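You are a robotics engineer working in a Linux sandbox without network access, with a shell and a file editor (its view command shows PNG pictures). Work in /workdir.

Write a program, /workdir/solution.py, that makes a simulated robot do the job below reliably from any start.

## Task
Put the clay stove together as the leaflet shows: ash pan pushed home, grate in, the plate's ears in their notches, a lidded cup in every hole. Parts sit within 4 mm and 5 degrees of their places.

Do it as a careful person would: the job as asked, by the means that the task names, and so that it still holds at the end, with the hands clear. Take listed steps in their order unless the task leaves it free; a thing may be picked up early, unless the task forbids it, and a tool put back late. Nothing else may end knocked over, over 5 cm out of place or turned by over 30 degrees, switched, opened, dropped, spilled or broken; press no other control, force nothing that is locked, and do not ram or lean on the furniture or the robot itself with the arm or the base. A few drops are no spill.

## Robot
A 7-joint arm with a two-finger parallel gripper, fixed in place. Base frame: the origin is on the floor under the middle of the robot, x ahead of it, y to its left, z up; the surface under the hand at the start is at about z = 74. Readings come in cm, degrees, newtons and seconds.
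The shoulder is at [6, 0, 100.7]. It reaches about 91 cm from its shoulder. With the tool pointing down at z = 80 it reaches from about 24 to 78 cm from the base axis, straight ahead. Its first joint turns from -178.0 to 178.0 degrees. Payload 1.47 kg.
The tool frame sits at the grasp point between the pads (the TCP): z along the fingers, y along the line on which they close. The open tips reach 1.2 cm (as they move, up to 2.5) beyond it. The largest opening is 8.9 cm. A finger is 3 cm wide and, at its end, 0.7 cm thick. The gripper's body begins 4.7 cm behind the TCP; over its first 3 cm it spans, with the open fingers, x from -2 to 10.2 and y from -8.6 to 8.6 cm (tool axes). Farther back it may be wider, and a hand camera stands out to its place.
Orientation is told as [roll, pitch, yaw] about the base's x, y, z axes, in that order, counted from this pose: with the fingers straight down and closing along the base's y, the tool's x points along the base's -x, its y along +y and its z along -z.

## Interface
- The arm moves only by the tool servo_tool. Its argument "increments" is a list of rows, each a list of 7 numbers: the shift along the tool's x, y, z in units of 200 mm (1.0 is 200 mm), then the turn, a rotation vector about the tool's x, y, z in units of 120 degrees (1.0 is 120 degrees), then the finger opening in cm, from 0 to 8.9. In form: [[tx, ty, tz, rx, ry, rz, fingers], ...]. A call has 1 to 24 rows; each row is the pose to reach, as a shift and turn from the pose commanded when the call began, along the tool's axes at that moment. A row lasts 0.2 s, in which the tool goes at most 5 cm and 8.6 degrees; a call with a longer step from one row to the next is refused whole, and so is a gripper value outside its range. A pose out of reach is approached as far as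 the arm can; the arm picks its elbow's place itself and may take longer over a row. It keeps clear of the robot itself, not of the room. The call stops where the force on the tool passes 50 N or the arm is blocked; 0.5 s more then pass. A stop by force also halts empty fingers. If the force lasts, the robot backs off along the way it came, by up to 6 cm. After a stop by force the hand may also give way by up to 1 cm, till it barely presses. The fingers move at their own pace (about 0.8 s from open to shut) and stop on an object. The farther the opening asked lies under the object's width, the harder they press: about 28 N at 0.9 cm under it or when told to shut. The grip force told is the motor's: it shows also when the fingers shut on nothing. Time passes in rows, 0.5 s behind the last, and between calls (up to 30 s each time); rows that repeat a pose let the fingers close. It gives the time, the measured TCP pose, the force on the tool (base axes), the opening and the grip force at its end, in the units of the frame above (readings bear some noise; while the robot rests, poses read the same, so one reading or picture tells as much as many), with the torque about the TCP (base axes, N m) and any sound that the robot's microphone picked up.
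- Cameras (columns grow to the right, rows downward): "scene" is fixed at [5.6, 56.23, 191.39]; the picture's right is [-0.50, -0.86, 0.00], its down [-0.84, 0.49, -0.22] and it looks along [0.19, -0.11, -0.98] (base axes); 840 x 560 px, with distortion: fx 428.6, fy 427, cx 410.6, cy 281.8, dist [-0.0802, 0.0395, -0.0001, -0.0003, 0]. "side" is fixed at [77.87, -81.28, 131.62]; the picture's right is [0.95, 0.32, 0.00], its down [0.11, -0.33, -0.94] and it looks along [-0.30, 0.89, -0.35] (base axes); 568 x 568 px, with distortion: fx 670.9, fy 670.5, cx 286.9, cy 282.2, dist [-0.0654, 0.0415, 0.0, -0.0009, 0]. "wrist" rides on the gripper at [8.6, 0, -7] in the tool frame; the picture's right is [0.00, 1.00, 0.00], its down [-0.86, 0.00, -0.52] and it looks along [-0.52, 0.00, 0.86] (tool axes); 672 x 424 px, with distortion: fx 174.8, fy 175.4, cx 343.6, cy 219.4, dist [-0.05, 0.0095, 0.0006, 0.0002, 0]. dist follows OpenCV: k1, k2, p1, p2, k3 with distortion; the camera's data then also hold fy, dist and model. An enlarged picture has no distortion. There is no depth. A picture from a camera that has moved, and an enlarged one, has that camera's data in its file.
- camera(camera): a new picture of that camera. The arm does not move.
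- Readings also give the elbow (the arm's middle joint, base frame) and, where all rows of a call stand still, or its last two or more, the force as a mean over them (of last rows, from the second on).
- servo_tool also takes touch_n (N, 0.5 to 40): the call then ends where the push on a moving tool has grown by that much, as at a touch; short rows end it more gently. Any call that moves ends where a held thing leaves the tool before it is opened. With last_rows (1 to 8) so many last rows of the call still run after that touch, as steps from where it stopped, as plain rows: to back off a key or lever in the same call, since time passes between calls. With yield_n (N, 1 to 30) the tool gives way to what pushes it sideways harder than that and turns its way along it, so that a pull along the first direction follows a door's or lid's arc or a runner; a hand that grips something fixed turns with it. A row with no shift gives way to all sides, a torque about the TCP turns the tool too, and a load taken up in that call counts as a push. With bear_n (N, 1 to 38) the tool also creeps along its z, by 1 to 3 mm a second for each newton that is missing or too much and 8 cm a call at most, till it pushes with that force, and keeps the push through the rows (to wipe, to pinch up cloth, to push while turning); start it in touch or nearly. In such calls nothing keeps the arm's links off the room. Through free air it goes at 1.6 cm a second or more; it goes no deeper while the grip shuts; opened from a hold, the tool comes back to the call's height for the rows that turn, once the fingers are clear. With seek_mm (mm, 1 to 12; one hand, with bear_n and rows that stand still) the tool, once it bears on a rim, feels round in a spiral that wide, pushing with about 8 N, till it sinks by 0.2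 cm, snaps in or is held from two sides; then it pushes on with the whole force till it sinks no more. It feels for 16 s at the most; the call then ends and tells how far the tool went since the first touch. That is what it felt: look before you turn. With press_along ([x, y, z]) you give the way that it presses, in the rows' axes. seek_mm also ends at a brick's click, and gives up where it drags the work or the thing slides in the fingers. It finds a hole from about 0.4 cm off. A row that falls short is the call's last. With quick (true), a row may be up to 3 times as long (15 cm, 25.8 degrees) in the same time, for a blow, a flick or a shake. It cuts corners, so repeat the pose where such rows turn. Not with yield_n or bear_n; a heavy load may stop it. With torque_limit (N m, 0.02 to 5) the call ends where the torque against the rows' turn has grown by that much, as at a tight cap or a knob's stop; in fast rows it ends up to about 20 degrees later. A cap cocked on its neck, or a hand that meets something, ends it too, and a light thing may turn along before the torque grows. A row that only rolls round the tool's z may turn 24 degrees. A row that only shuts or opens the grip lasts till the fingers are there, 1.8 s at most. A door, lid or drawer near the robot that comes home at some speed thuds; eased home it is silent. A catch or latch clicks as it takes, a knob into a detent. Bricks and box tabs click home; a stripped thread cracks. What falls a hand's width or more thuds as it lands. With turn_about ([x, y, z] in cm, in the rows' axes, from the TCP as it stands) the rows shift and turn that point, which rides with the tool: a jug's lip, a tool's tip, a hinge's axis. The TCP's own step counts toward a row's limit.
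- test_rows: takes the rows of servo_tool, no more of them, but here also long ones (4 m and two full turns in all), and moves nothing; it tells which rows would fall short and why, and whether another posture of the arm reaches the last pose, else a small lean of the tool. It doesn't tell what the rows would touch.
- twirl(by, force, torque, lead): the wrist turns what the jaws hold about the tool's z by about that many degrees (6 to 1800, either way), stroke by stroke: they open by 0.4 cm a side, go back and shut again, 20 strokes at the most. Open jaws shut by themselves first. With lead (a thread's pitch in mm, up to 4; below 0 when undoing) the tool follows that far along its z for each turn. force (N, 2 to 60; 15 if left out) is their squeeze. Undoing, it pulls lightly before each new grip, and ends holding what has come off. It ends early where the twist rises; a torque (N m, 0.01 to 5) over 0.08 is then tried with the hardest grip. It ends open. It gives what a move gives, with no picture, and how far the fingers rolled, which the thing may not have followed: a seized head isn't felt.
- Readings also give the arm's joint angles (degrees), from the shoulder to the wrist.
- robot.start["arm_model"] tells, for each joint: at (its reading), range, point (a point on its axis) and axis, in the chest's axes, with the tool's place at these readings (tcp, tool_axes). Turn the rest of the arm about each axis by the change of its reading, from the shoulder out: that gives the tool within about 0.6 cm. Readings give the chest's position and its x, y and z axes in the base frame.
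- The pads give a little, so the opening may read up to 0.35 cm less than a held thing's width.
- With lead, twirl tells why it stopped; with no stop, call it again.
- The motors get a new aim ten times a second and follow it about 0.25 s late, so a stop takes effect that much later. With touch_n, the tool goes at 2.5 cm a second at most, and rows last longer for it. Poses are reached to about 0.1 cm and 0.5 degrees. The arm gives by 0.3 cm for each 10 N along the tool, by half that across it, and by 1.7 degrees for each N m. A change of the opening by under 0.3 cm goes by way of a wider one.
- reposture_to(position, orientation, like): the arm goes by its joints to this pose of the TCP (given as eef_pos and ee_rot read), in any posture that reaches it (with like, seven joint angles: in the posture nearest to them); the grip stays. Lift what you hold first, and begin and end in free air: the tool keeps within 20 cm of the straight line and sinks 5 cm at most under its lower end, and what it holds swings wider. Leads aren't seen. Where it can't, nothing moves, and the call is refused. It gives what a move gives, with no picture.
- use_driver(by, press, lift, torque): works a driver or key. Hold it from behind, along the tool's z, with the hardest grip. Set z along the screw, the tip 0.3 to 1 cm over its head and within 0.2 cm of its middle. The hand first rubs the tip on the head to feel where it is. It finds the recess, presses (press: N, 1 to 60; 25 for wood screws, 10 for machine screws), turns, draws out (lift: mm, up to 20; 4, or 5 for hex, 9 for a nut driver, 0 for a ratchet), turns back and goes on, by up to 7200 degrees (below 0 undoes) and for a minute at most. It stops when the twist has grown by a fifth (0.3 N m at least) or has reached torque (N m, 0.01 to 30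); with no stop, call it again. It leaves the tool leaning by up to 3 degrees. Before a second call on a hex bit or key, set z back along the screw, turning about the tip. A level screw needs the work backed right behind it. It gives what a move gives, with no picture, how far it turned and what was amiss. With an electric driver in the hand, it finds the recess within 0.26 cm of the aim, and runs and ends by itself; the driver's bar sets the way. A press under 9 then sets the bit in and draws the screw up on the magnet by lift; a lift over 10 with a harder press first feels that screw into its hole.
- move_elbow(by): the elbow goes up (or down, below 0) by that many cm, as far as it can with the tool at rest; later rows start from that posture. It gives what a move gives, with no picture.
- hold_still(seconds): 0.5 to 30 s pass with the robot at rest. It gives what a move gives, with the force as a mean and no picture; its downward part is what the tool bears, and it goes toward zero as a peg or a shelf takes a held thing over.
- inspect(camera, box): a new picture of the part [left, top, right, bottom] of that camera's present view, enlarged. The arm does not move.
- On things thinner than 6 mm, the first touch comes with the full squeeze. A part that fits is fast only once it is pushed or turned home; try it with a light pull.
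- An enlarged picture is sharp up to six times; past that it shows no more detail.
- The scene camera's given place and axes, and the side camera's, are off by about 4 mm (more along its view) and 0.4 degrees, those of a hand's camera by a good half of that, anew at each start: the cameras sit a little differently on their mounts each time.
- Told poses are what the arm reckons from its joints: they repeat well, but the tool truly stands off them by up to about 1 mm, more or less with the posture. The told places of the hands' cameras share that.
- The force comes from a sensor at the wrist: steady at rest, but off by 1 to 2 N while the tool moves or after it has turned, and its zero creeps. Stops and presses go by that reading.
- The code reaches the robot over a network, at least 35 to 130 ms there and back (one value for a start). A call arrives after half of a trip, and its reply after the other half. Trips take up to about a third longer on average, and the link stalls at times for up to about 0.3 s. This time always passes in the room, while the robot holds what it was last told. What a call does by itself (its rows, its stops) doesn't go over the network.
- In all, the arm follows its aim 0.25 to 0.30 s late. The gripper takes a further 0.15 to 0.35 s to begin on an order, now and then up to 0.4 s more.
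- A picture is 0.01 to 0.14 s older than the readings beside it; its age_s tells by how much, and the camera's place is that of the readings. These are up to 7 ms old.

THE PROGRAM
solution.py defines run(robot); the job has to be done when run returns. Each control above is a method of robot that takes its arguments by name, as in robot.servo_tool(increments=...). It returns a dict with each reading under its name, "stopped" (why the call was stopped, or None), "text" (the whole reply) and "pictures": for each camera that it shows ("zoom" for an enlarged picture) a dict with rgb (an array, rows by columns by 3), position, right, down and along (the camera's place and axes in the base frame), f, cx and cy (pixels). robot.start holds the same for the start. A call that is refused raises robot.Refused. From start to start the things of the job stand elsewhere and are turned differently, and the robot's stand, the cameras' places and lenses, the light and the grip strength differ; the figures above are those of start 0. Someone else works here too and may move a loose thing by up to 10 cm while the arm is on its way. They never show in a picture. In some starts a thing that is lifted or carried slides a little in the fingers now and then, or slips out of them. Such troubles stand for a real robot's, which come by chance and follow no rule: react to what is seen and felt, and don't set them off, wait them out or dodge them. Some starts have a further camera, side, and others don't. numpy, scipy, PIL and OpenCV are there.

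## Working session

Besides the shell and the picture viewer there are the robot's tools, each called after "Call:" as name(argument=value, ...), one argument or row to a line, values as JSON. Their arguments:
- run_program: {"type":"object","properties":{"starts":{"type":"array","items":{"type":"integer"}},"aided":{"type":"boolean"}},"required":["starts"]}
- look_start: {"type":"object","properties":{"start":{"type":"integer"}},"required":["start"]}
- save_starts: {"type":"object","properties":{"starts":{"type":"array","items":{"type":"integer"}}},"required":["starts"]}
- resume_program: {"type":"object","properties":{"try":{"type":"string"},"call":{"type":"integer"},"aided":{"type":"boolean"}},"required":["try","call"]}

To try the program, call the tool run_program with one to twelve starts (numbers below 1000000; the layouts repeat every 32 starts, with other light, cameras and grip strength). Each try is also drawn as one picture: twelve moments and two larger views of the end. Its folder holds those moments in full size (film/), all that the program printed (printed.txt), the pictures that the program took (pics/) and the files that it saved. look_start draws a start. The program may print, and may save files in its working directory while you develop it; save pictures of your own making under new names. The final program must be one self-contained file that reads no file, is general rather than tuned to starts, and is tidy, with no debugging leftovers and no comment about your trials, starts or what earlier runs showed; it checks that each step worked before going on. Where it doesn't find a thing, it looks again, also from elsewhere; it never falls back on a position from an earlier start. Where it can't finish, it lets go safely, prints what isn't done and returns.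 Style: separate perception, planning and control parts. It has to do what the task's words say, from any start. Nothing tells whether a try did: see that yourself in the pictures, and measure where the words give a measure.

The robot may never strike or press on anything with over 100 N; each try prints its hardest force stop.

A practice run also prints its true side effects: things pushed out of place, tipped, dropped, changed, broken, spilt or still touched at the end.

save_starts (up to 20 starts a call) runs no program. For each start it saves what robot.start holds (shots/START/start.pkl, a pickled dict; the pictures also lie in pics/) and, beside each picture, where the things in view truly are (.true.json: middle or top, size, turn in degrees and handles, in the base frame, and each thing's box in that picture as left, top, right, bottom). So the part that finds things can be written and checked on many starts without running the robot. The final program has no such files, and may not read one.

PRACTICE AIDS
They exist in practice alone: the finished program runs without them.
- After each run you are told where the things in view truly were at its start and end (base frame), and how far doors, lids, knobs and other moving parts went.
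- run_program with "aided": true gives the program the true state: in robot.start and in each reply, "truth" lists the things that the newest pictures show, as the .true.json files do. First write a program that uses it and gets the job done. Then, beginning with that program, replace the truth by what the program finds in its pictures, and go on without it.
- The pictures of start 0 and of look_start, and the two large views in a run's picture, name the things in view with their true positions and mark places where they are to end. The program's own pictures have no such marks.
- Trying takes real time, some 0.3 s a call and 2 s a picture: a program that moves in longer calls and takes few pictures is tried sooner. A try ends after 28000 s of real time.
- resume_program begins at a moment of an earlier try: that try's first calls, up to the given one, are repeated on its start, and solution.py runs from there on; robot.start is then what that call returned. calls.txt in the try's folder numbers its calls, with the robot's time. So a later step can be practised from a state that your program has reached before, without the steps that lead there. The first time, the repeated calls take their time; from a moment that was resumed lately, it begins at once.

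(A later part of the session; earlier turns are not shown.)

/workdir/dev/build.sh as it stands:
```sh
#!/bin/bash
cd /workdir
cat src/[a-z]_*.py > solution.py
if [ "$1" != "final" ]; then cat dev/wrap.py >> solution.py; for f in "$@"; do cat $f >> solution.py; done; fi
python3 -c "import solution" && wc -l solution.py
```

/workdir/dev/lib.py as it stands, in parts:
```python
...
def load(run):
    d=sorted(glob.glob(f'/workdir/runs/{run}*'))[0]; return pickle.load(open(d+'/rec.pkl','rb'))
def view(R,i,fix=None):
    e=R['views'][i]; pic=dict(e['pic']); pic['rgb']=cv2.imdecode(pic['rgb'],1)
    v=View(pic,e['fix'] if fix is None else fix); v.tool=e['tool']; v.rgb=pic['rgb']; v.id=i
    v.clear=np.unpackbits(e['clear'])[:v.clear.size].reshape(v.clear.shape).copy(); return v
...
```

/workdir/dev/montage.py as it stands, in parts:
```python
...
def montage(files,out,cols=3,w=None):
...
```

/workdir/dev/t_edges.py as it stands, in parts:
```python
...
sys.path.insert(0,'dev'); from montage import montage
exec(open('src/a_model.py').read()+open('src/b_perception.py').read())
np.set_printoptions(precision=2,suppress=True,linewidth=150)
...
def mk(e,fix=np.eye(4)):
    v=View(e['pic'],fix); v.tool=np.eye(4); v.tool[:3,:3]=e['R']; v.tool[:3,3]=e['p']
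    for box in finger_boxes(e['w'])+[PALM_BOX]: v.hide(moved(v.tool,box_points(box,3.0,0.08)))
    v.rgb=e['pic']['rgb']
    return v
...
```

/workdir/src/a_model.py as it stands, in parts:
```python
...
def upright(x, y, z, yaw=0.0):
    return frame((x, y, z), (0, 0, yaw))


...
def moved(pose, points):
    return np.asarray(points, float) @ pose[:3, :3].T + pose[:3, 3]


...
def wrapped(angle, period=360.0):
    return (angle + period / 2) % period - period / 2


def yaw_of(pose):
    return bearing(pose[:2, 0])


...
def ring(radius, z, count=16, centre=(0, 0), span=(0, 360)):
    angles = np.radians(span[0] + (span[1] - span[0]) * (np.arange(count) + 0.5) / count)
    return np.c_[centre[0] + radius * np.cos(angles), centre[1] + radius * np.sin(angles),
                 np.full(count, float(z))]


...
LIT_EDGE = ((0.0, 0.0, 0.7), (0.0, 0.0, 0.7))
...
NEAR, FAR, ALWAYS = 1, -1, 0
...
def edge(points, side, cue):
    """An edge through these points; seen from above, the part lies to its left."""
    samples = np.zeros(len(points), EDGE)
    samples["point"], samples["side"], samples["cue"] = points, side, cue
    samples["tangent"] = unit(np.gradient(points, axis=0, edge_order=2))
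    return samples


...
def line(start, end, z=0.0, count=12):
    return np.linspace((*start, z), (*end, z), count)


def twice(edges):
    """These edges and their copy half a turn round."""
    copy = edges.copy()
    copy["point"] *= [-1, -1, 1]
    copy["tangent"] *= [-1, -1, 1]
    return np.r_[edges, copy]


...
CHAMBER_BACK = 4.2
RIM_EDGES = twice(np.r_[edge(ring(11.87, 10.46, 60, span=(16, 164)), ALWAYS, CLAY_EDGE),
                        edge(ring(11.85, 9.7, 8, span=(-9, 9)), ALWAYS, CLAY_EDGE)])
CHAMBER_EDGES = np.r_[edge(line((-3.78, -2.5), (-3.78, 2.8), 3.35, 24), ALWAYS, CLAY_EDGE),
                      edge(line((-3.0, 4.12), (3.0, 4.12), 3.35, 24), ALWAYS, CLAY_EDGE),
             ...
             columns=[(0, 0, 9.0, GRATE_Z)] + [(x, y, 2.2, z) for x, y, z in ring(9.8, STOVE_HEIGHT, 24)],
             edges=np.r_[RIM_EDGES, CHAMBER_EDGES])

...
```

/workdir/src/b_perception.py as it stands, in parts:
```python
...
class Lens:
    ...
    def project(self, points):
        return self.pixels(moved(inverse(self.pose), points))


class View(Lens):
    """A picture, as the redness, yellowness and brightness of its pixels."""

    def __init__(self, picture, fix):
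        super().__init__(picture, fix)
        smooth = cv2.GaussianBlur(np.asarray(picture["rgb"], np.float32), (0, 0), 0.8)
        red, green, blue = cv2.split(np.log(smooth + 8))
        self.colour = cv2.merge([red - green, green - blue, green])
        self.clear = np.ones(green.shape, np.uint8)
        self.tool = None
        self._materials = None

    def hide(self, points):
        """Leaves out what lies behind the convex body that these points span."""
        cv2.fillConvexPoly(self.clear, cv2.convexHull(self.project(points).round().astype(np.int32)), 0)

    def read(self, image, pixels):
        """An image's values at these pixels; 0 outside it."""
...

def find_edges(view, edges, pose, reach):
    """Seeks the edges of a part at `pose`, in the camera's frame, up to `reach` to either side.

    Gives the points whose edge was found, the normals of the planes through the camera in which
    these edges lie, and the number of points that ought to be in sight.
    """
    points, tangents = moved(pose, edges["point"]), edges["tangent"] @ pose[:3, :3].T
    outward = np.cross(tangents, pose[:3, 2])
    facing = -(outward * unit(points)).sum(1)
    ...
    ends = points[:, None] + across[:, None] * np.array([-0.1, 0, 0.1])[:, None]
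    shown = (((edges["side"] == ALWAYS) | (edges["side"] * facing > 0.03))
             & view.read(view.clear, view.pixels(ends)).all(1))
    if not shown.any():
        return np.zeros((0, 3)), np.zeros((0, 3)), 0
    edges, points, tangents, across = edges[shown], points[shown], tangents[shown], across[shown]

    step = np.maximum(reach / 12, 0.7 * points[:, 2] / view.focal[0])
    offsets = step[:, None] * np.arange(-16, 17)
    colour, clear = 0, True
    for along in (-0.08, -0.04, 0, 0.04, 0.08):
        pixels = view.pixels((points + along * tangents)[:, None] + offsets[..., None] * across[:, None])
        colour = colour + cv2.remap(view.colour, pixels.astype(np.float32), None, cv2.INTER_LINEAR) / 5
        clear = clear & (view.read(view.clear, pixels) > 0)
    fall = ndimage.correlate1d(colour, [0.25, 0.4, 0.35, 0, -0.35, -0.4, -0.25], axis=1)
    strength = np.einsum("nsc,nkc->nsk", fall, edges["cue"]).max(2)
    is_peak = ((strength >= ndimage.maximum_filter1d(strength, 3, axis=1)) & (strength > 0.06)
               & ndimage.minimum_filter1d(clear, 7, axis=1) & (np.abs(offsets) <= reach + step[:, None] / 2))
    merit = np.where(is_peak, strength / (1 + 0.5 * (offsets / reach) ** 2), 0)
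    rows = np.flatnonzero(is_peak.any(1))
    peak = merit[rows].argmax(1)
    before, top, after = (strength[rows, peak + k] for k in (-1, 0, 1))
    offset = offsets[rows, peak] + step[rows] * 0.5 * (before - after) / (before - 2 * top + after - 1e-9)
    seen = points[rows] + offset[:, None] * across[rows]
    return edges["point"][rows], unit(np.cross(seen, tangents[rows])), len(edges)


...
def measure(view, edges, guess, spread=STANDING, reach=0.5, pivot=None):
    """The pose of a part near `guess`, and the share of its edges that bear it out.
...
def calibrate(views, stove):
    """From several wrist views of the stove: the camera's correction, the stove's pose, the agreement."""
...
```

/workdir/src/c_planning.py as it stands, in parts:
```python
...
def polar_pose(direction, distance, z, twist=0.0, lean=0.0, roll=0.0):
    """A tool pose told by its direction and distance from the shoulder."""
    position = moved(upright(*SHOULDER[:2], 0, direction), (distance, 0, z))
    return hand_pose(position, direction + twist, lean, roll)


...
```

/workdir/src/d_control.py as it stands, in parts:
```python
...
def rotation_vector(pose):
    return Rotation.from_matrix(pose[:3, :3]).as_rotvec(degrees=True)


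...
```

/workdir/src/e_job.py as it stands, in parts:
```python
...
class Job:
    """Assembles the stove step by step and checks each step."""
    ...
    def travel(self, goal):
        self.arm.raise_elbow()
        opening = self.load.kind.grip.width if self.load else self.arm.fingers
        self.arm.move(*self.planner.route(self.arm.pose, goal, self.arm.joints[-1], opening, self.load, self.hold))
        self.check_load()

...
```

View /workdir/view/m.jpg

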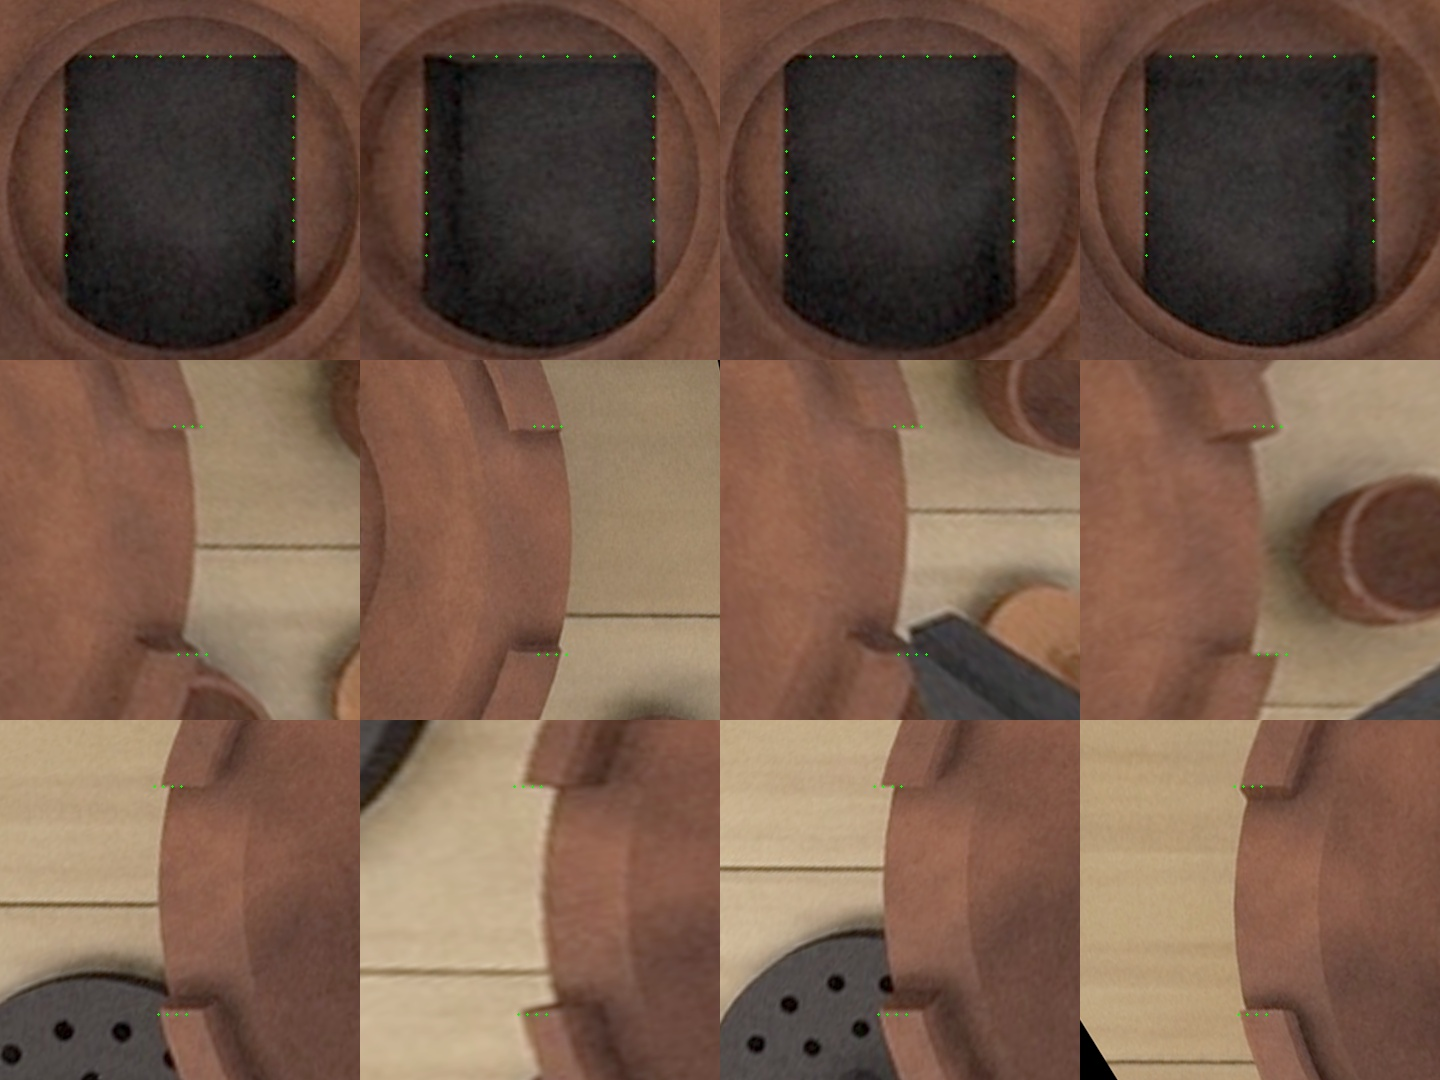

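```bash
cd /workdir && python3 - <<'EOF'
s=open('src/b_perception.py').read()
s=s.replace('''class View(Lens):
    """A picture, as the redness, yellowness and brightness of its pixels."""

    def __init__(self, picture, fix):
        super().__init__(picture, fix)
        smooth = cv2.GaussianBlur(np.asarray(picture["rgb"], np.float32), (0, 0), 0.8)
        red, green, blue = cv2.split(np.log(smooth + 8))
        self.colour = cv2.merge([red - green, green - blue, green])
        self.clear = np.ones(green.shape, np.uint8)
''','''def hues(rgb):
    """The redness, yellowness and brightness of colours."""
    return np.log(np.maximum(rgb, 1)) @ np.float32([[1, 0, 0], [-1, 1, 1], [0, -1, 0]])


class View(Lens):
    """A picture, and which of its pixels nothing known hides."""

    def __init__(self, picture, fix):
        super().__init__(picture, fix)
        self.image = cv2.GaussianBlur(np.asarray(picture["rgb"], np.float32), (0, 0), 0.8) + 8
        self.colour = hues(self.image)
        self.clear = np.ones(self.size[::-1], np.uint8)
''')
old=s[s.index("    colour, clear = 0, True\n"):s.index("    seen = points[rows] +")]
new='''    profile, clear = 0, True
    for along in (-0.08, -0.04, 0, 0.04, 0.08):
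        pixels = view.pixels((points + along * tangents)[:, None] + offsets[..., None] * across[:, None])
        profile = profile + cv2.remap(view.image, pixels.astype(np.float32), None, cv2.INTER_LINEAR) / 5
        clear = clear & (view.read(view.clear, pixels) > 0)
    strength = np.einsum("nsc,nkc->nsk", fall_along(hues(profile)), edges["cue"]).max(2)
    is_peak = ((strength >= ndimage.maximum_filter1d(strength, 3, axis=1)) & (strength > 0.06)
               & ndimage.minimum_filter1d(clear, 7, axis=1) & (np.abs(offsets) <= reach + 3 * step[:, None]))
    rows = np.flatnonzero(is_peak.any(1))
    peaks = np.where(is_peak, strength / (1 + 0.5 * (offsets / reach) ** 2), 0)[rows].argmax(1)
    offset = offsets[rows, 0] + step[rows] * steepest_near(profile[rows], peaks)
'''
s=s.replace(old,new).replace("np.arange(-16, 17)","np.arange(-20, 21)")
s=s.replace('''def find_edges(view''','''def fall_along(profiles):
    return ndimage.correlate1d(profiles, [0.25, 0.4, 0.35, 0, -0.35, -0.4, -0.25], axis=1)


def steepest_near(profiles, peaks):
    """For each profile of colours: where the change that shows at its peak is steepest."""
    rows = np.arange(len(peaks))
    fall = fall_along(profiles)[rows[:, None], peaks[:, None] + np.arange(-5, 6)]
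    slope = np.einsum("nsc,nc->ns", fall, fall[:, 5])
    best = 1 + slope[:, 1:-1].argmax(1)
    before, top, after = (slope[rows, best + k] for k in (-1, 0, 1))
    return peaks + best - 5 + np.clip(0.5 * (before - after) / (before - 2 * top + after - 1e-6), -0.5, 0.5)


def find_edges(view''')
open('src/b_perception.py','w').write(s)
s=open('src/a_model.py').read()
s=s.replace("3.78","3.87").replace("4.12","4.18").replace("3.35, 24","3.38, 24")
s=s.replace("CHAMBER_EDGES = np.r_[edge","""NOTCH_EDGES = twice(np.r_[edge(line((10.5, 2.8), (11.35, 2.8), 10.55, 8), ALWAYS, LIT_EDGE),
                          edge(line((11.35, -2.8), (10.5, -2.8), 10.55, 8), ALWAYS, LIT_EDGE)])
CHAMBER_EDGES = np.r_[edge""").replace("edges=np.r_[RIM_EDGES, CHAMBER_EDGES]","edges=np.r_[RIM_EDGES, NOTCH_EDGES, CHAMBER_EDGES]")
open('src/a_model.py','w').write(s)
EOF
python3 dev/t_dims.py; cat > /tmp/a.py <<'EOF'
exec(open('/workdir/dev/lib.py').read().split("if __name__")[0])
R=load('008')
vs=[view(R,i) for i in (10,12,14,16)]
for y in (-92,-90.5,-88):
    f,S,s=calibrate(vs,upright(54.94,20.34,74,y)); print(f[:3,3],rotation_vector(f),S[:3,3],yaw_of(S),s)
for i in (10,12,14,16):
    v=view(R,i,f); print([(round(yaw_of(p),2),round(s,2)) for p,s in (measure(v,np.r_[RIM_EDGES,e],S) for e in (NOTCH_EDGES,CHAMBER_EDGES))])
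EOF
python3 /tmp/a.py
```

```text
[ 0.13  0.1  -0.1 ] [0.06 0.26 0.15] 0.01327639490371224
[ 0.13  0.1  -0.1 ] [0.06 0.27 0.15] 0.01278650794673597
[ 0.13  0.1  -0.1 ] [0.06 0.26 0.15] 0.012805280699999422
stove [55.03 20.11 74.  ] -90.38615064588024
grate [42.77 37.78 74.  ] 10.588715953835761
pan [41.19 59.48 74.01] -12.726809400055771
plate [65.38 56.79 74.01] -7.4350219316983415
cup [ 33.75 -11.88  74.  ] -0.023541059265378875
lid [ 50.04 -14.15  74.  ] 12.651041541259028
[('clay stove', [55.0, 20.0, 79.3], -90.0), ('ash pan', [41.1, 59.3, 75.6], -12.0), ('fire grate', [42.7, 37.7, 75.7], -91.0), ('mould plate', [65.3, 56.8, 76.2], -7.0)]
chamber left (array([0.  , 0.02]), [(-0.01, -0.15), (0.01, 0.31), (-0.01, -0.59), (0.02, -0.2)])
chamber back (array([-0.01,  0.04]), [(0.01, 0.3), (0.01, -0.15), (-0.03, -0.15), (-0.02, 0.22)])
chamber right (array([-0.01,  0.01]), [(0.0, -0.13), (-0.01, -0.59), (-0.01, 0.31), (-0.06, -0.19)])
rim (array([-0.02,  0.03]), [(-0.02, 0.84), (-0.0, 0.52), (0.04, 0.56)]) (array([-0.02,  0.05]), [(-0.0, 0.55), (0.03, 1.13), (0.03, 1.13)])
pan right (array([-0.02,  0.01]), [(-0.0, -0.06), (-0.02, 0.63), (-0.06, -0.2)])
pan nose (array([0.04, 0.06]), [(0.07, 0.16), (0.02, 0.29), (0.1, 0.85)])
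pan left (array([0.03, 0.03]), [(0.04, 0.5), (0.02, -0.2), (0.07, 0.64)])
pan rear (array([-0.06, -0.04]), [(-0.09, 0.57), (-0.08, 0.43), (-0.06, -0.12)])
pan h1 (array([-0.07,  0.05]), [(-0.06, -0.21), (-0.05, 0.41), (-0.09, -0.34)])
pan h2 (array([ 0.06, -0.  ]), [(0.05, 0.29), (0.06, -0.33), (0.06, 0.42)])
pan knob (array([0.04, 0.01]), [(0.08, 0.77), (-0.01, 0.7), (0.11, 0.41)])
grate (array([-0.01,  0.18]), [(-0.03, -0.09), (-0.02, -0.1), (-0.02, -0.1)]) (array([-0.01,  0.01]), [(-0.01, 0.63), (-0.02, 0.64), (0.01, 0.64)])
cup [(array([-0.  , -0.04]), [(0.01, -0.34), (0.01, -0.34), (0.0, -0.37), (0.05, -1.0)]), (array([ 0.  , -0.01]), [(-0.01, 0.67), (-0.02, 0.68), (0.01, 0.77), (0.08, 1.06)]), (array([-0.12,  0.2 ]), [(-0.3, -0.23), (-0.29, -0.23), (-0.31, -0.26), (-0.05, -0.24)])]
lid [(array([-0.04, -0.03]), [(-0.08, -0.34), (0.0, -0.32), (-0.04, -0.38), (-0.0, -0.96)]), (array([-0.  , -0.02]), [(-0.02, 0.6), (-0.01, 0.59), (-0.01, 0.67), (-0.01, 1.11)])]
[ 0.12  0.07 -0.11] [-0.11  0.25  0.12] [55.03 20.12 74.  ] -90.42976745324016 0.9020234291799787
[ 0.11  0.07 -0.11] [-0.11  0.26  0.11] [55.03 20.12 74.  ] -90.4196826218782 0.9020234291799787
[ 0.11  0.07 -0.11] [-0.11  0.27  0.1 ] [55.03 20.12 74.  ] -90.40268254681844 0.9020234291799787
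[(np.float64(-90.41), np.float64(0.88)), (np.float64(-90.36), np.float64(0.93))]
[(np.float64(-90.3), np.float64(0.88)), (np.float64(-90.44), np.float64(0.96))]
[(np.float64(-90.44), np.float64(0.89)), (np.float64(-90.41), np.float64(0.95))]
[(np.float64(-90.41), np.float64(0.83)), (np.float64(-90.41), np.float64(0.91))]
```

```bash
cd /workdir && sed -i 's/reach + 3 \* step/reach + 1.5 * step/' src/b_perception.py && sed -i 's/^LIT_EDGE = .*/LIT_EDGE = ((0.5, 0.0, 0.7), (0.5, 0.0, 0.7))/; s/ring(11.87, 10.46, 60/ring(11.87, 10.47, 60/; s/ring(11.85, 9.7, 8/ring(11.85, PLATE_Z, 8/' src/a_model.py && python3 /tmp/a.py && python3 dev/t_edges.py | cut -c1-60 | tail -22 && dev/build.sh
```

```text
[ 0.11  0.07 -0.12] [-0.12  0.26  0.13] [55.03 20.12 74.  ] -90.42985878718264 0.8636847710330139
[ 0.11  0.07 -0.12] [-0.12  0.26  0.12] [55.03 20.12 74.  ] -90.41983985395302 0.8636847710330139
[ 0.11  0.07 -0.12] [-0.12  0.27  0.11] [55.03 20.12 74.  ] -90.40293685456496 0.8636847710330139
[(np.float64(-90.4), np.float64(0.89)), (np.float64(-90.37), np.float64(0.89))]
[(np.float64(-90.31), np.float64(0.88)), (np.float64(-90.33), np.float64(0.87))]
[(np.float64(-90.43), np.float64(0.9)), (np.float64(-90.4), np.float64(0.93))]
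[(np.float64(-90.42), np.float64(0.81)), (np.float64(-90.4), np.float64(0.86))]
15 ash pan [ 0.04  0.11 -0.51  0.95] [ 0.04  0.11 -0.51  0.9
16 ash pan [ 0.02  0.16 -0.44  0.84] [ 0.02  0.16 -0.44  0.8
17 mould plate [ 0.09  0.   -0.11  0.9 ] [ 0.09  0.   -0.11 
18 mould plate [ 0.03  0.07 -0.08  0.95] [ 0.03  0.07 -0.08 
19 mould plate [ 0.03  0.05 -0.1   0.94] [ 0.03  0.05 -0.1  
20 cup [0.07 0.01 0.   1.  ] [0.07 0.01 0.   1.  ] [0.07 0.0
21 cup [0.06 0.04 0.   0.99] [0.06 0.04 0.   0.99] [0.06 0.0
22 cup [0.05 0.03 0.   1.  ] [0.05 0.03 0.   1.  ] [0.05 0.0
23 cup [0.1  0.08 0.   0.88] [0.11 0.08 0.   0.88] [0.1  0.0
24 lid [0.07 0.04 0.   0.97] [0.07 0.04 0.   0.99] [0.07 0.0
25 lid [0.03 0.06 0.   1.  ] [0.03 0.06 0.   1.  ] [0.03 0.0
26 lid [0.06 0.02 0.   0.9 ] [0.06 0.02 0.   0.9 ] [0.06 0.0
27 lid [0.05 0.03 0.   0.86] [0.05 0.03 0.   0.87] [0.05 0.0
cup [-0.02  0.04  0.04] 0.5052959346982476 0 1.0
cup [-0.03  0.04  0.04] 0.5809641946564345 0 0.9879518072289
cup [-0.02  0.04  0.05] 0.49265384733434936 0 1.0
lid [ 0.03  0.03 -0.04] 0.35456107166851764 0 0.869565217391
lid [ 0.03  0.03 -0.03] 0.33848108897972845 0 0.869565217391
lid [ 0.03  0.03 -0.04] 0.3921203976274247 0 0.8695652173913
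grate [ 0.11 -0.   -0.07] 0.3365790156991401 0 0.96875
grate [ 0.11 -0.   -0.07] 0.3574212679078771 0 0.96875
grate [ 0.11 -0.   -0.07] 0.3438588329029472 0 0.96875
1306 solution.py
```

Call:
run_program(
  starts=[20],
  aided=true,
)

```text
start 20: the program ran to its end; ended at 238 s after 106 calls; force stops 0; side effects: none; picture: runs/009_start20/film.png
truly, at the start (base frame, cm): clay stove middle [55.0, 20.0, 79.3], turned -90.0 degrees; ash pan middle [41.1, 59.3, 75.6], turned -12.0 degrees; fire grate middle [42.7, 37.7, 75.7], turned -91.0 degrees; mould plate middle [65.3, 56.8, 76.2], turned -7.0 degrees; clay cake cup middle [65.4, 2.8, 75.2], turned -110.0 degrees; clay cup lid middle [50.0, -14.2, 75.7], turned 5.0 degrees; clay cake cup middle [57.0, -4.3, 75.2], turned -88.0 degrees; clay cup lid middle [34.5, 9.8, 75.7], turned -15.0 degrees; clay cake cup middle [63.0, -18.5, 75.2], turned -84.0 degrees; clay cup lid middle [46.1, -4.7, 75.7], turned 41.0 degrees; clay cake cup middle [47.2, -27.3, 75.2], turned -150.0 degrees; clay cup lid middle [33.2, -3.4, 75.7], turned 86.0 degrees; clay cake cup middle [45.1, 3.6, 75.2], turned 91.0 degrees; clay cup lid middle [58.5, -27.4, 75.7], turned -23.0 degrees; clay cake cup middle [33.7, -11.9, 75.2], turned 7.0 degrees; clay cup lid middle [35.1, -25.8, 75.7], turned -12.0 degrees
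truly, at the end (base frame, cm): clay stove middle [55.0, 20.0, 79.3], turned -90.0 degrees; ash pan middle [36.5, 20.2, 75.6], turned -91.0 degrees; fire grate middle [42.7, 37.7, 75.7], turned -91.0 degrees; mould plate middle [65.3, 56.8, 76.2], turned -7.0 degrees; clay cake cup middle [65.4, 2.8, 75.2], turned -110.0 degrees; clay cup lid middle [50.0, -14.2, 75.7], turned 5.0 degrees; clay cake cup middle [57.0, -4.3, 75.2], turned -88.0 degrees; clay cup lid middle [34.5, 9.8, 75.7], turned -15.0 degrees; clay cake cup middle [63.0, -18.5, 75.2], turned -84.0 degrees; clay cup lid middle [46.1, -4.7, 75.7], turned 41.0 degrees; clay cake cup middle [47.2, -27.3, 75.2], turned -150.0 degrees; clay cup lid middle [33.2, -3.4, 75.7], turned 86.0 degrees; clay cake cup middle [45.1, 3.6, 75.2], turned 91.0 degrees; clay cup lid middle [58.5, -27.4, 75.7], turned -23.0 degrees; clay cake cup middle [33.7, -11.9, 75.2], turned 7.0 degrees; clay cup lid middle [35.1, -25.8, 75.7], turned -12.0 degrees
ash pan in the door: the ash pan caught at the door
ash pan in the door: the ash pan caught at the door
ash pan in the door: the ash pan caught at the door
ash pan in the door: the ash pan caught at the door
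```

```bash
cd /workdir && grep -v 'world pic' runs/009_start20/log.txt | cut -c1-190 | sed -n '14,52p'; grep -E 'held|STOP' runs/009_start20/log.txt | cut -c1-120 | sed -n '9,40p'
```

```text
[16 36]   measure pic 10 stove [55.04 20.38 74.  ] yaw 1.5 tilt 0.0 share 0.61 moved [ 0.5   1.23 -0.  ] err [ 0.04  0.38 -0.  ] dyaw 91.5 true tilt 0
[16 36]   measure pic 10 stove [54.98 20.4  73.99] yaw -90.7 tilt 0.0 share 0.64 moved [-0.06  0.02 -0.01] err [-0.02  0.4  -0.01] dyaw -0.7 true tilt 0
[16 36]   calibrate [ 0.13  0.07 -0.12] [-0.11  0.25  0.07] [55.03 20.11 73.99] yaw -90.39 share 0.89 err [ 0.03  0.11 -0.01] dyaw -0.4 true tilt 0
[16 36]  > start_pan
[16 36]   > loose ash pan
[16 36]   > pick ash pan[40.63 59.36 74.  ]
[17 42]    . servo 22  [48.21, 47.0, 87.42] [0.1, -3.6, 148.3] F [0.0, 0.7, -0.2] w 8.88 q [36, 38, 15, 80, -6, 64, 83]   
[18 44]    . servo 10  [40.52, 58.44, 87.42] [0.2, -4.8, 82.6] F [0.0, 0.4, -0.2] w 8.88 q [57, 44, 3, 70, 0, 62, 156]   
[19 44]    > notice
[20 44]    measure pic 20 ash pan [41.15 59.4  74.  ] yaw -13.1 tilt 0.0 share 0.68 moved [-0.13 -0.15 -0.  ] err [ 0.05  0.1  -0.  ] dyaw -1.1 true tilt 0
[20 44]    > grasp
[21 47]     . servo 9  [40.91, 58.59, 79.45] [-0.1, -5.0, 77.0] F [-0.3, 0.3, -0.2] w 8.88 q [56, 50, 3, 74, -1, 52, 162]   
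[22 48]     . servo 3  [41.01, 58.52, 79.51] [-0.1, -5.1, 77.0] F [-0.2, 0.7, -0.1] w 8.88 q [56, 49, 3, 74, -1, 52, 162]   
[23 51]     . servo 9 6 [40.85, 58.46, 76.18] [-0.1, -5.0, 77.0] F [0.0, -0.2, -0.1] w 8.88 q [57, 52, 3, 75, -1, 48, 162]   
[24 52]     . servo 1  [40.85, 58.47, 76.22] [-0.1, -5.1, 77.0] F [-0.4, -0.9, 1.6] w 7.4 q [57, 52, 3, 75, -1, 48, 162]   
[25 58]   . servo 22  [38.93, 37.7, 81.76] [-0.4, -5.3, -140.5] F [0.2, 0.0, -1.2] w 7.4 q [19, 24, 32, 115, -15, 51, 20]   
[25 58]        held [-0.63 -0.5  -0.66] yaw 130.0 tilt 0 [79.5, 82.8]
[26 63]   . servo 22  [31.26, 20.35, 82.14] [0.0, -4.7, -0.8] F [-0.3, -0.6, -0.9] w 7.4 q [17, -16, 25, 160, 7, 30, -143]   
[26 63]        held [ 0.84 -0.05 -0.64] yaw -90.0 tilt 0 [79.8, 83.2]
[26 63]   > look_at_load
[27 63]    measure pic 27 ash pan [32.16 20.38 79.98] yaw -90.7 tilt 0.1 share 0.90 moved [-0.1   0.04  0.03] err [0.05 0.07 0.08] dyaw -0.7 true tilt 0
[28 66]   . servo 14 5 [34.27, 20.25, 76.95] [-0.1, -4.5, -0.3] F [0.2, 0.1, -1.4] w 7.4 q [10, 1, 25, 157, -10, 19, -135]   
[28 66]        held [ 0.93  0.05 -0.65] yaw -90.0 tilt 1 [74.6, 78.0]
[29 68]   . servo 3  [34.16, 20.16, 76.91] [-0.1, -4.5, -0.2] F [0.3, -0.2, -1.2] w 7.4 q [10, 1, 25, 157, -10, 19, -135]   
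[29 68]        held [ 0.84  0.04 -0.71] yaw -90.0 tilt 1 [74.6, 77.9]
[30 69]   . servo 3  [34.14, 20.31, 77.0] [-0.8, -4.5, -0.2] F [0.1, -0.1, -1.4] w 7.4 q [10, 1, 25, 157, -11, 20, -134]   
[30 69]        held [ 0.86 -0.01 -0.7 ] yaw -90.0 tilt 1 [74.6, 78.1]
[31 72]   . servo 22 5 [36.24, 20.19, 76.93] [-0.4, -4.4, -0.1] F [-1.0, 0.1, -1.6] w 7.4 q [9, 4, 24, 154, -12, 20, -135] STOP stopped in row 11: the force on the tool changed by as much as
[31 72]        held [ 0.96  0.01 -0.63] yaw -90.0 tilt 1 [74.6, 78.0]
[31 72]   SETBACK the ash pan caught at the door
[31 72]  > recover
[32 73]   . servo 1  [36.25, 20.19, 76.94] [-0.4, -4.4, -0.1] F [0.1, -0.1, 0.2] w 8.88 q [9, 4, 24, 154, -12, 20, -135]   
[32 73]      CHANGED h pan [37.1, 20.2, 75.9] yaw -90.0 tilt 2 z [74.0, 77.8]
[33 74]   . servo 4  [36.25, 20.27, 81.95] [-0.4, -4.5, 0.0] F [0.1, 0.0, -0.2] w 8.88 q [11, -7, 25, 153, 0, 30, -145]   
[34 74]   > notice
[34 74]  > start_pan
[34 74]   > loose ash pan
[34 74]    > survey
[35 80]     . servo 22  [34.63, -17.83, 87.9] [-0.4, -2.1, -150.2] F [-0.1, 0.7, -0.9] w 8.88 q [-35, -17, 4, 150, 0, 49, -61]   
[55 129]        held [ 0.73 -0.03 -0.49] yaw -91.0 tilt 4 [74.0, 78.7]
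[56 130]        held [ 0.78  0.02 -0.44] yaw -91.0 tilt 4 [74.0, 78.7]
[57 132]        held [ 0.77  0.04 -0.42] yaw -91.0 tilt 4 [74.2, 78.9]
[58 134]   . servo 22 5 [35.83, 20.25, 77.04] [-0.1, -5.1, -0.2] F [-0.4, -0.2, -1.4] w 7.4 q [40, 2, -5, 155, -9, 19, -
[58 134]        held [ 0.77  0.05 -0.44] yaw -90.0 tilt 4 [74.3, 78.9]
[77 179]        held [ 1.04  0.05 -1.4 ] yaw -90.0 tilt 35 [74.0, 87.7]
[79 183]        held [ 0.71 -0.01 -0.58] yaw -90.0 tilt 4 [74.0, 78.6]
[80 185]        held [ 0.75  0.07 -0.55] yaw -91.0 tilt 5 [74.0, 78.8]
[81 186]        held [ 0.69  0.06 -0.56] yaw -90.0 tilt 4 [74.1, 78.7]
[82 188]   . servo 22 5 [35.88, 20.2, 76.95] [0.4, -5.1, -0.3] F [-0.4, 0.0, -1.0] w 7.4 q [48, 2, -14, 155, -7, 18, -13
[82 188]        held [ 0.72  0.   -0.55] yaw -90.0 tilt 4 [74.1, 78.7]
[98 226]        held [ 1.04  0.01 -1.51] yaw -90.0 tilt 33 [74.0, 87.4]
[100 230]        held [ 0.79 -0.01 -0.75] yaw -90.0 tilt 4 [74.0, 78.6]
[101 231]        held [ 0.73  0.03 -0.73] yaw -91.0 tilt 4 [74.0, 78.6]
[102 232]        held [ 0.78 -0.02 -0.72] yaw -90.0 tilt 4 [74.0, 78.6]
[103 235]   . servo 22 5 [35.84, 20.18, 76.98] [0.1, -4.6, -0.7] F [-0.8, -0.1, -0.2] w 7.4 q [35, 2, -1, 155, -8, 19, -
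[103 235]        held [ 0.76  0.02 -0.68] yaw -91.0 tilt 4 [74.0, 78.5]
```

```bash
cd /workdir && cat > /tmp/a.py <<'EOF'
exec(open('dev/t_edges.py').read().split("L=pickle.load")[0])
L=pickle.load(open('runs/004_start20/log.pkl','rb')); fix=pickle.load(open('dev/fix20.pkl','rb'))
S=upright(55.03,20.11,74,-90.4); ims=[]
for i in (7,8,9,10):
    v=mk(L[i],fix); im=(255*(v.rgb[...,::-1]/255.)**.5).astype(np.uint8).copy()
    for p in v.project(moved(S,np.r_[ring(8.6,0,16,span=(230,310)),ring(8.7,0.4,8,span=(245,295)),ring(9.85,3.4,8,span=(247,293))])): cv2.circle(im,tuple(int(round(x)) for x in p),1,(0,255,0),-1)
    ims.append(im)
montage(ims,'view/m.jpg',2)
EOF
python3 /tmp/a.py
```

```text
(no output)
```

View /workdir/view/m.jpg

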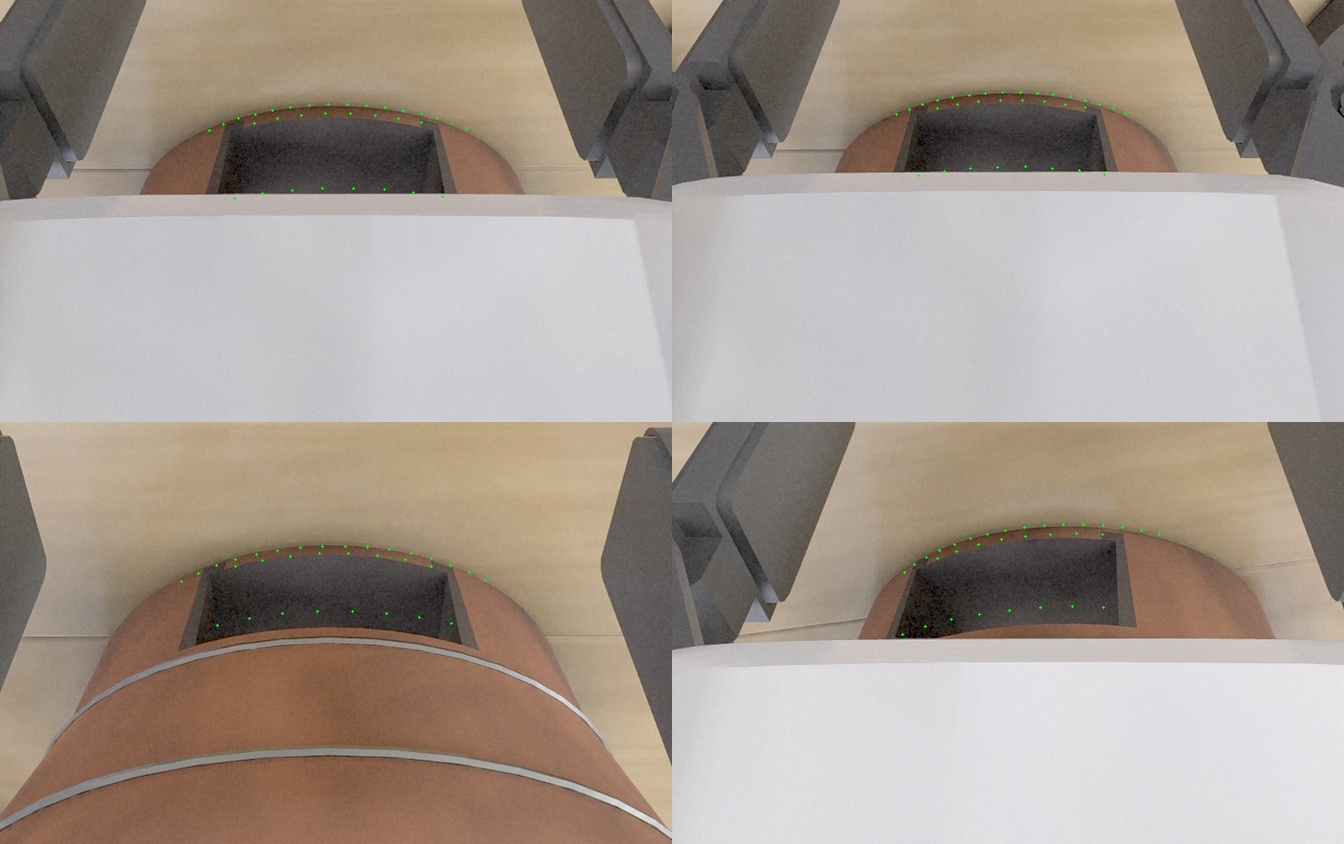

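```bash
cd /workdir && cat > /tmp/x.py <<'EOF'
def run(robot):
    j=Job(robot); a=j.arm
    j.travel(polar_pose(0,35,100))
    def go(tag,dz,n=3,still=0,**kw):
        rows=[[0,0,dz*(k+1)/n/20,0,0,0,8.9] for k in range(n)]; rows+=rows[-1:]*still
        r=robot.servo_tool(increments=rows,**kw); return np.r_[r['eef_pos'],wrapped(np.array(r['ee_rot']),180)]
    def series(tag,dz,m=8,**kw):
        X=np.array([go(tag,dz*(-1)**k,**kw) for k in range(m)]); X[::2,2]+=dz
        print(tag,'mean',X.mean(0),'sd',X.std(0),'alt',X[::2].mean(0)-X[1::2].mean(0))
    series('1cm',1.0,12); series('1cm still3',1.0,12,still=3); series('tiny',0.01); series('0.05',0.05); series('0.1',0.1,n=1); series('0.3',0.3,n=1);  series('still',0.0)
    series('touch',1.0,12,n=6,touch_n=5); series('yield',1.0,12,n=6,yield_n=5); series('many',1.0,12,n=20);series('manytouch',1.0,12,n=24,touch_n=5)
EOF
dev/build.sh /tmp/x.py
```

```text
1317 solution.py
```

Call:
run_program(
  starts=[20],
  aided=true,
)

```text
start 20: the program ran to its end; ended at 255 s after 117 calls; force stops 0; side effects: none; picture: runs/010_start20/film.png
truly, at the start (base frame, cm): clay stove middle [55.0, 20.0, 79.3], turned -90.0 degrees; ash pan middle [41.1, 59.3, 75.6], turned -12.0 degrees; fire grate middle [42.7, 37.7, 75.7], turned -91.0 degrees; mould plate middle [65.3, 56.8, 76.2], turned -7.0 degrees; clay cake cup middle [65.4, 2.8, 75.2], turned -110.0 degrees; clay cup lid middle [50.0, -14.2, 75.7], turned 5.0 degrees; clay cake cup middle [57.0, -4.3, 75.2], turned -88.0 degrees; clay cup lid middle [34.5, 9.8, 75.7], turned -15.0 degrees; clay cake cup middle [63.0, -18.5, 75.2], turned -84.0 degrees; clay cup lid middle [46.1, -4.7, 75.7], turned 41.0 degrees; clay cake cup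 middle [47.2, -27.3, 75.2], turned -150.0 degrees; clay cup lid middle [33.2, -3.4, 75.7], turned 86.0 degrees; clay cake cup middle [45.1, 3.6, 75.2], turned 91.0 degrees; clay cup lid middle [58.5, -27.4, 75.7], turned -23.0 degrees; clay cake cup middle [33.7, -11.9, 75.2], turned 7.0 degrees; clay cup lid middle [35.1, -25.8, 75.7], turned -12.0 degrees
truly, at the end (base frame, cm): clay stove middle [55.0, 20.0, 79.3], turned -90.0 degrees; ash pan middle [41.1, 59.3, 75.6], turned -12.0 degrees; fire grate middle [42.7, 37.7, 75.7], turned -91.0 degrees; mould plate middle [65.3, 56.8, 76.2], turned -7.0 degrees; clay cake cup middle [65.4, 2.8, 75.2], turned -110.0 degrees; clay cup lid middle [50.0, -14.2, 75.7], turned 5.0 degrees; clay cake cup middle [57.0, -4.3, 75.2], turned -88.0 degrees; clay cup lid middle [34.5, 9.8, 75.7], turned -15.0 degrees; clay cake cup middle [63.0, -18.5, 75.2], turned -84.0 degrees; clay cup lid middle [46.1, -4.7, 75.7], turned 41.0 degrees; clay cake cup middle [47.2, -27.3, 75.2], turned -150.0 degrees; clay cup lid middle [33.2, -3.4, 75.7], turned 86.0 degrees; clay cake cup middle [45.1, 3.6, 75.2], turned 91.0 degrees; clay cup lid middle [58.5, -27.4, 75.7], turned -23.0 degrees; clay cake cup middle [33.7, -11.9, 75.2], turned 7.0 degrees; clay cup lid middle [35.1, -25.8, 75.7], turned -12.0 degrees
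1cm mean [ 40.95  -0.06 100.04   0.     0.05   0.01] sd [0.02 0.02 0.03 0.   0.05 0.03] alt [ 0.01 -0.   -0.05  0.   -0.1  -0.02]
1cm still3 mean [ 40.93  -0.07 100.04   0.     0.02   0.  ] sd [0.02 0.01 0.02 0.   0.04 0.  ] alt [ 0.02 -0.01  0.    0.    0.    0.  ]
tiny mean [ 40.9   -0.05 100.02   0.     0.     0.  ] sd [0.   0.   0.01 0.   0.   0.  ] alt [0.   0.   0.01 0.   0.   0.  ]
0.05 mean [ 40.9   -0.05 100.04   0.     0.     0.  ] sd [0.   0.   0.02 0.   0.   0.  ] alt [0.   0.   0.05 0.   0.   0.  ]
0.1 mean [ 40.92  -0.07 100.01   0.     0.05   0.  ] sd [0.02 0.03 0.01 0.   0.05 0.  ] alt [ 0.01 -0.02 -0.    0.   -0.1   0.  ]
0.3 mean [ 40.94  -0.06 100.05   0.     0.05   0.01] sd [0.02 0.02 0.02 0.   0.05 0.03] alt [-0.   -0.01 -0.03  0.   -0.1  -0.02]
still mean [ 40.94  -0.09 100.05   0.     0.     0.  ] sd [0. 0. 0. 0. 0. 0.] alt [0. 0. 0. 0. 0. 0.]
touch mean [ 40.96  -0.08 100.05   0.     0.05   0.  ] sd [0.02 0.01 0.03 0.   0.05 0.  ] alt [ 0.01  0.01 -0.04  0.   -0.1   0.  ]
yield mean [ 40.97  -0.07 100.05   0.     0.05   0.  ] sd [0.01 0.02 0.03 0.   0.05 0.  ] alt [ 0.   -0.01 -0.03  0.   -0.1   0.  ]
many mean [ 40.96  -0.09 100.     0.     0.05   0.  ] sd [0.02 0.03 0.03 0.   0.05 0.  ] alt [-0.01  0.   -0.    0.   -0.1   0.  ]
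manytouch mean [ 40.97  -0.09 100.03   0.     0.06   0.  ] sd [0.02 0.03 0.03 0.   0.05 0.  ] alt [-0.02  0.01 -0.01  0.   -0.08  0.  ]
```

```bash
cd /workdir && cat > /tmp/x.py <<'EOF'
def run(robot):
    j=Job(robot); a=j.arm
    j.travel(polar_pose(0,35,100))
    def go(dz,dr,n,**kw):
        rows=[[0,0,dz*(k+1)/n/20,0,0,dr*(k+1)/n/120,8.9] for k in range(n)]; rows+=rows[-1:]
        r=robot.servo_tool(increments=rows,**kw); return np.r_[r['eef_pos'],wrapped(np.array(r['ee_rot']),180)]
    def series(dz,dr,m=6,n=2,**kw):
        X=np.array([go(dz*(-1)**k,dr*(-1)**k,n,**kw) for k in range(m)]); X[::2,2]+=dz; X[::2,5]+=dr; X[:,:3]-=[41,0,100]
        print(dz,dr,n,' '.join('(%d %d %d|%d %d %d)'%tuple(np.round(x*[100,100,100,10,10,10])) for x in X))
    for dz,dr in ((0,.02),(0,.1),(0,.3),(0,.6),(0,2),(0,10),(1,0),(5,0),(5,0.1),(1,.3),(.1,.3),(.07,0),(.04,0)): series(dz,dr)
    series(15,0,n=6); series(0.3,0,n=12); series(0,0.6,n=12)
EOF
dev/build.sh /tmp/x.py
```

```text
1317 solution.py
```

Call:
resume_program(
  try="010_start20",
  call=5,
  aided=true,
)

```text
start 20: the program ran to its end; ended at 160 s after 99 calls; force stops 0; side effects: none; picture: runs/011_start20/film.png
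truly, at the start (base frame, cm): clay stove middle [55.0, 20.0, 79.3], turned -90.0 degrees; ash pan middle [41.1, 59.3, 75.6], turned -12.0 degrees; fire grate middle [42.7, 37.7, 75.7], turned -91.0 degrees; mould plate middle [65.3, 56.8, 76.2], turned -7.0 degrees; clay cake cup middle [65.4, 2.8, 75.2], turned -110.0 degrees; clay cup lid middle [50.0, -14.2, 75.7], turned 5.0 degrees; clay cake cup middle [57.0, -4.3, 75.2], turned -88.0 degrees; clay cup lid middle [34.5, 9.8, 75.7], turned -15.0 degrees; clay cake cup middle [63.0, -18.5, 75.2], turned -84.0 degrees; clay cup lid middle [46.1, -4.7, 75.7], turned 41.0 degrees; clay cake cup middle [47.2, -27.3, 75.2], turned -150.0 degrees; clay cup lid middle [33.2, -3.4, 75.7], turned 86.0 degrees; clay cake cup middle [45.1, 3.6, 75.2], turned 91.0 degrees; clay cup lid middle [58.5, -27.4, 75.7], turned -23.0 degrees; clay cake cup middle [33.7, -11.9, 75.2], turned 7.0 degrees; clay cup lid middle [35.1, -25.8, 75.7], turned -12.0 degrees
truly, at the end (base frame, cm): clay stove middle [55.0, 20.0, 79.3], turned -90.0 degrees; ash pan middle [41.1, 59.3, 75.6], turned -12.0 degrees; fire grate middle [42.7, 37.7, 75.7], turned -91.0 degrees; mould plate middle [65.3, 56.8, 76.2], turned -7.0 degrees; clay cake cup middle [65.4, 2.8, 75.2], turned -110.0 degrees; clay cup lid middle [50.0, -14.2, 75.7], turned 5.0 degrees; clay cake cup middle [57.0, -4.3, 75.2], turned -88.0 degrees; clay cup lid middle [34.5, 9.8, 75.7], turned -15.0 degrees; clay cake cup middle [63.0, -18.5, 75.2], turned -84.0 degrees; clay cup lid middle [46.1, -4.7, 75.7], turned 41.0 degrees; clay cake cup middle [47.2, -27.3, 75.2], turned -150.0 degrees; clay cup lid middle [33.2, -3.4, 75.7], turned 86.0 degrees; clay cake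 cup middle [45.1, 3.6, 75.2], turned 91.0 degrees; clay cup lid middle [58.5, -27.4, 75.7], turned -23.0 degrees; clay cake cup middle [33.7, -11.9, 75.2], turned 7.0 degrees; clay cup lid middle [35.1, -25.8, 75.7], turned -12.0 degrees
0 0.02 2 (0 -4 2|0 0 0) (0 -4 2|0 0 0) (0 -4 2|0 0 0) (0 -4 2|0 0 0) (0 -4 2|0 0 0) (0 -4 2|0 0 0)
0 0.1 2 (0 -4 2|0 0 1) (0 -4 2|0 0 0) (0 -4 2|0 0 1) (0 -4 2|0 0 0) (0 -4 2|0 0 1) (0 -4 2|0 0 0)
0 0.3 2 (0 -4 2|0 0 3) (0 -4 2|0 0 0) (0 -4 2|0 0 3) (0 -4 2|0 0 0) (0 -4 2|0 0 3) (0 -4 2|0 0 0)
0 0.6 2 (0 -4 3|0 0 1) (0 -4 3|0 1 0) (0 -4 3|0 1 1) (0 -4 3|0 1 0) (0 -4 3|0 0 1) (0 -4 3|0 1 0)
0 2 2 (-2 -3 3|0 1 2) (-1 -3 3|0 1 1) (-1 -3 4|0 1 1) (-1 -3 4|0 1 -1) (-1 -4 4|0 1 1) (-1 -4 4|0 1 -1)
0 10 2 (-1 -2 4|0 1 1) (-2 -2 7|0 1 -1) (-2 0 7|0 1 -1) (-2 4 5|0 1 -1) (-2 2 5|1 1 0) (-2 5 5|1 1 0)
1 0 2 (-5 6 2|1 1 0) (-2 2 3|1 1 0) (-3 1 3|1 1 0) (-5 2 4|1 1 0) (-3 2 -1|1 1 0) (-4 -2 2|1 1 0)
5 0 2 (-1 1 -2|1 0 0) (-2 1 6|1 1 0) (-7 0 -2|1 0 0) (-2 0 6|1 1 0) (-7 1 -4|1 0 0) (-8 1 6|1 1 0)
5 0.1 2 (-4 0 -2|1 0 1) (-9 1 6|1 1 0) (1 2 -5|1 0 1) (-5 1 1|1 1 0) (3 -1 -3|1 0 1) (-2 0 6|1 1 0)
1 0.3 2 (0 0 -1|1 1 3) (-1 -1 4|1 1 0) (-1 0 -4|1 1 3) (0 -3 3|1 1 0) (-2 -2 5|1 1 3) (-1 0 2|1 1 0)
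0.1 0.3 2 (0 0 1|1 1 3) (0 0 2|1 1 0) (1 -3 2|1 1 3) (2 -2 5|1 1 0) (1 -2 2|1 1 3) (2 -4 4|1 1 0)
0.07 0 2 (1 -2 -1|1 1 0) (-1 -3 7|1 1 0) (-1 -2 2|1 1 0) (1 -2 3|1 1 0) (0 -1 -1|1 1 0) (1 -1 4|1 1 0)
0.04 0 2 (0 -1 7|1 1 0) (0 -1 3|1 1 0) (0 -1 7|1 1 0) (0 -1 3|1 1 0) (0 -1 7|1 1 0) (0 -1 3|1 1 0)
15 0 6 (-1 2 -1|1 1 0) (-5 1 -1|1 1 0) (3 0 0|1 1 0) (-3 1 4|1 1 0) (4 2 1|1 1 0) (-6 4 1|1 1 0)
0.3 0 12 (-5 0 9|1 1 0) (-7 2 -2|1 1 0) (-6 2 6|1 1 0) (-6 2 -3|1 1 0) (-7 4 6|1 1 0) (-6 2 -2|1 1 0)
0 0.6 12 (-7 2 -2|1 1 1) (-7 2 -2|1 1 0) (-7 2 -2|1 1 1) (-7 2 -2|1 1 0) (-6 2 -2|1 1 1) (-7 2 -2|1 1 0)
```

```bash
cd /workdir && cat > /tmp/x.py <<'EOF'
def run(robot):
    def go(v,**kw):
        r=robot.servo_tool(increments=[[*(np.array(v)/[20,20,20,120,120,120]).tolist(),8.9]],**kw); return np.r_[r['eef_pos'],wrapped(np.array(r['ee_rot']),180)]
    for ax,ds in ((5,(.2,.35,.45,.8,-1.0,-1.4)),(3,(.2,.35,-.45,.8)),(0,(.03,.06,.13,.17))):
        for d in ds:
            v=np.zeros(6); a=go(v); v[ax]=d
            print(ax,d,np.array([go(v)[ax]-a[ax] for k in range(6)]))
    for d in (0.6,-0.6):
        a=go(np.zeros(6)); print(go([0,0,0,0,0,d],turn_about=[3,0,0])-a)
    print(robot.servo_tool(increments=[[0.0123,0.0011,0,0.0033,0,0.0171,8.9]])['text'])
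EOF
dev/build.sh /tmp/x.py
```

```text
1316 solution.py
```

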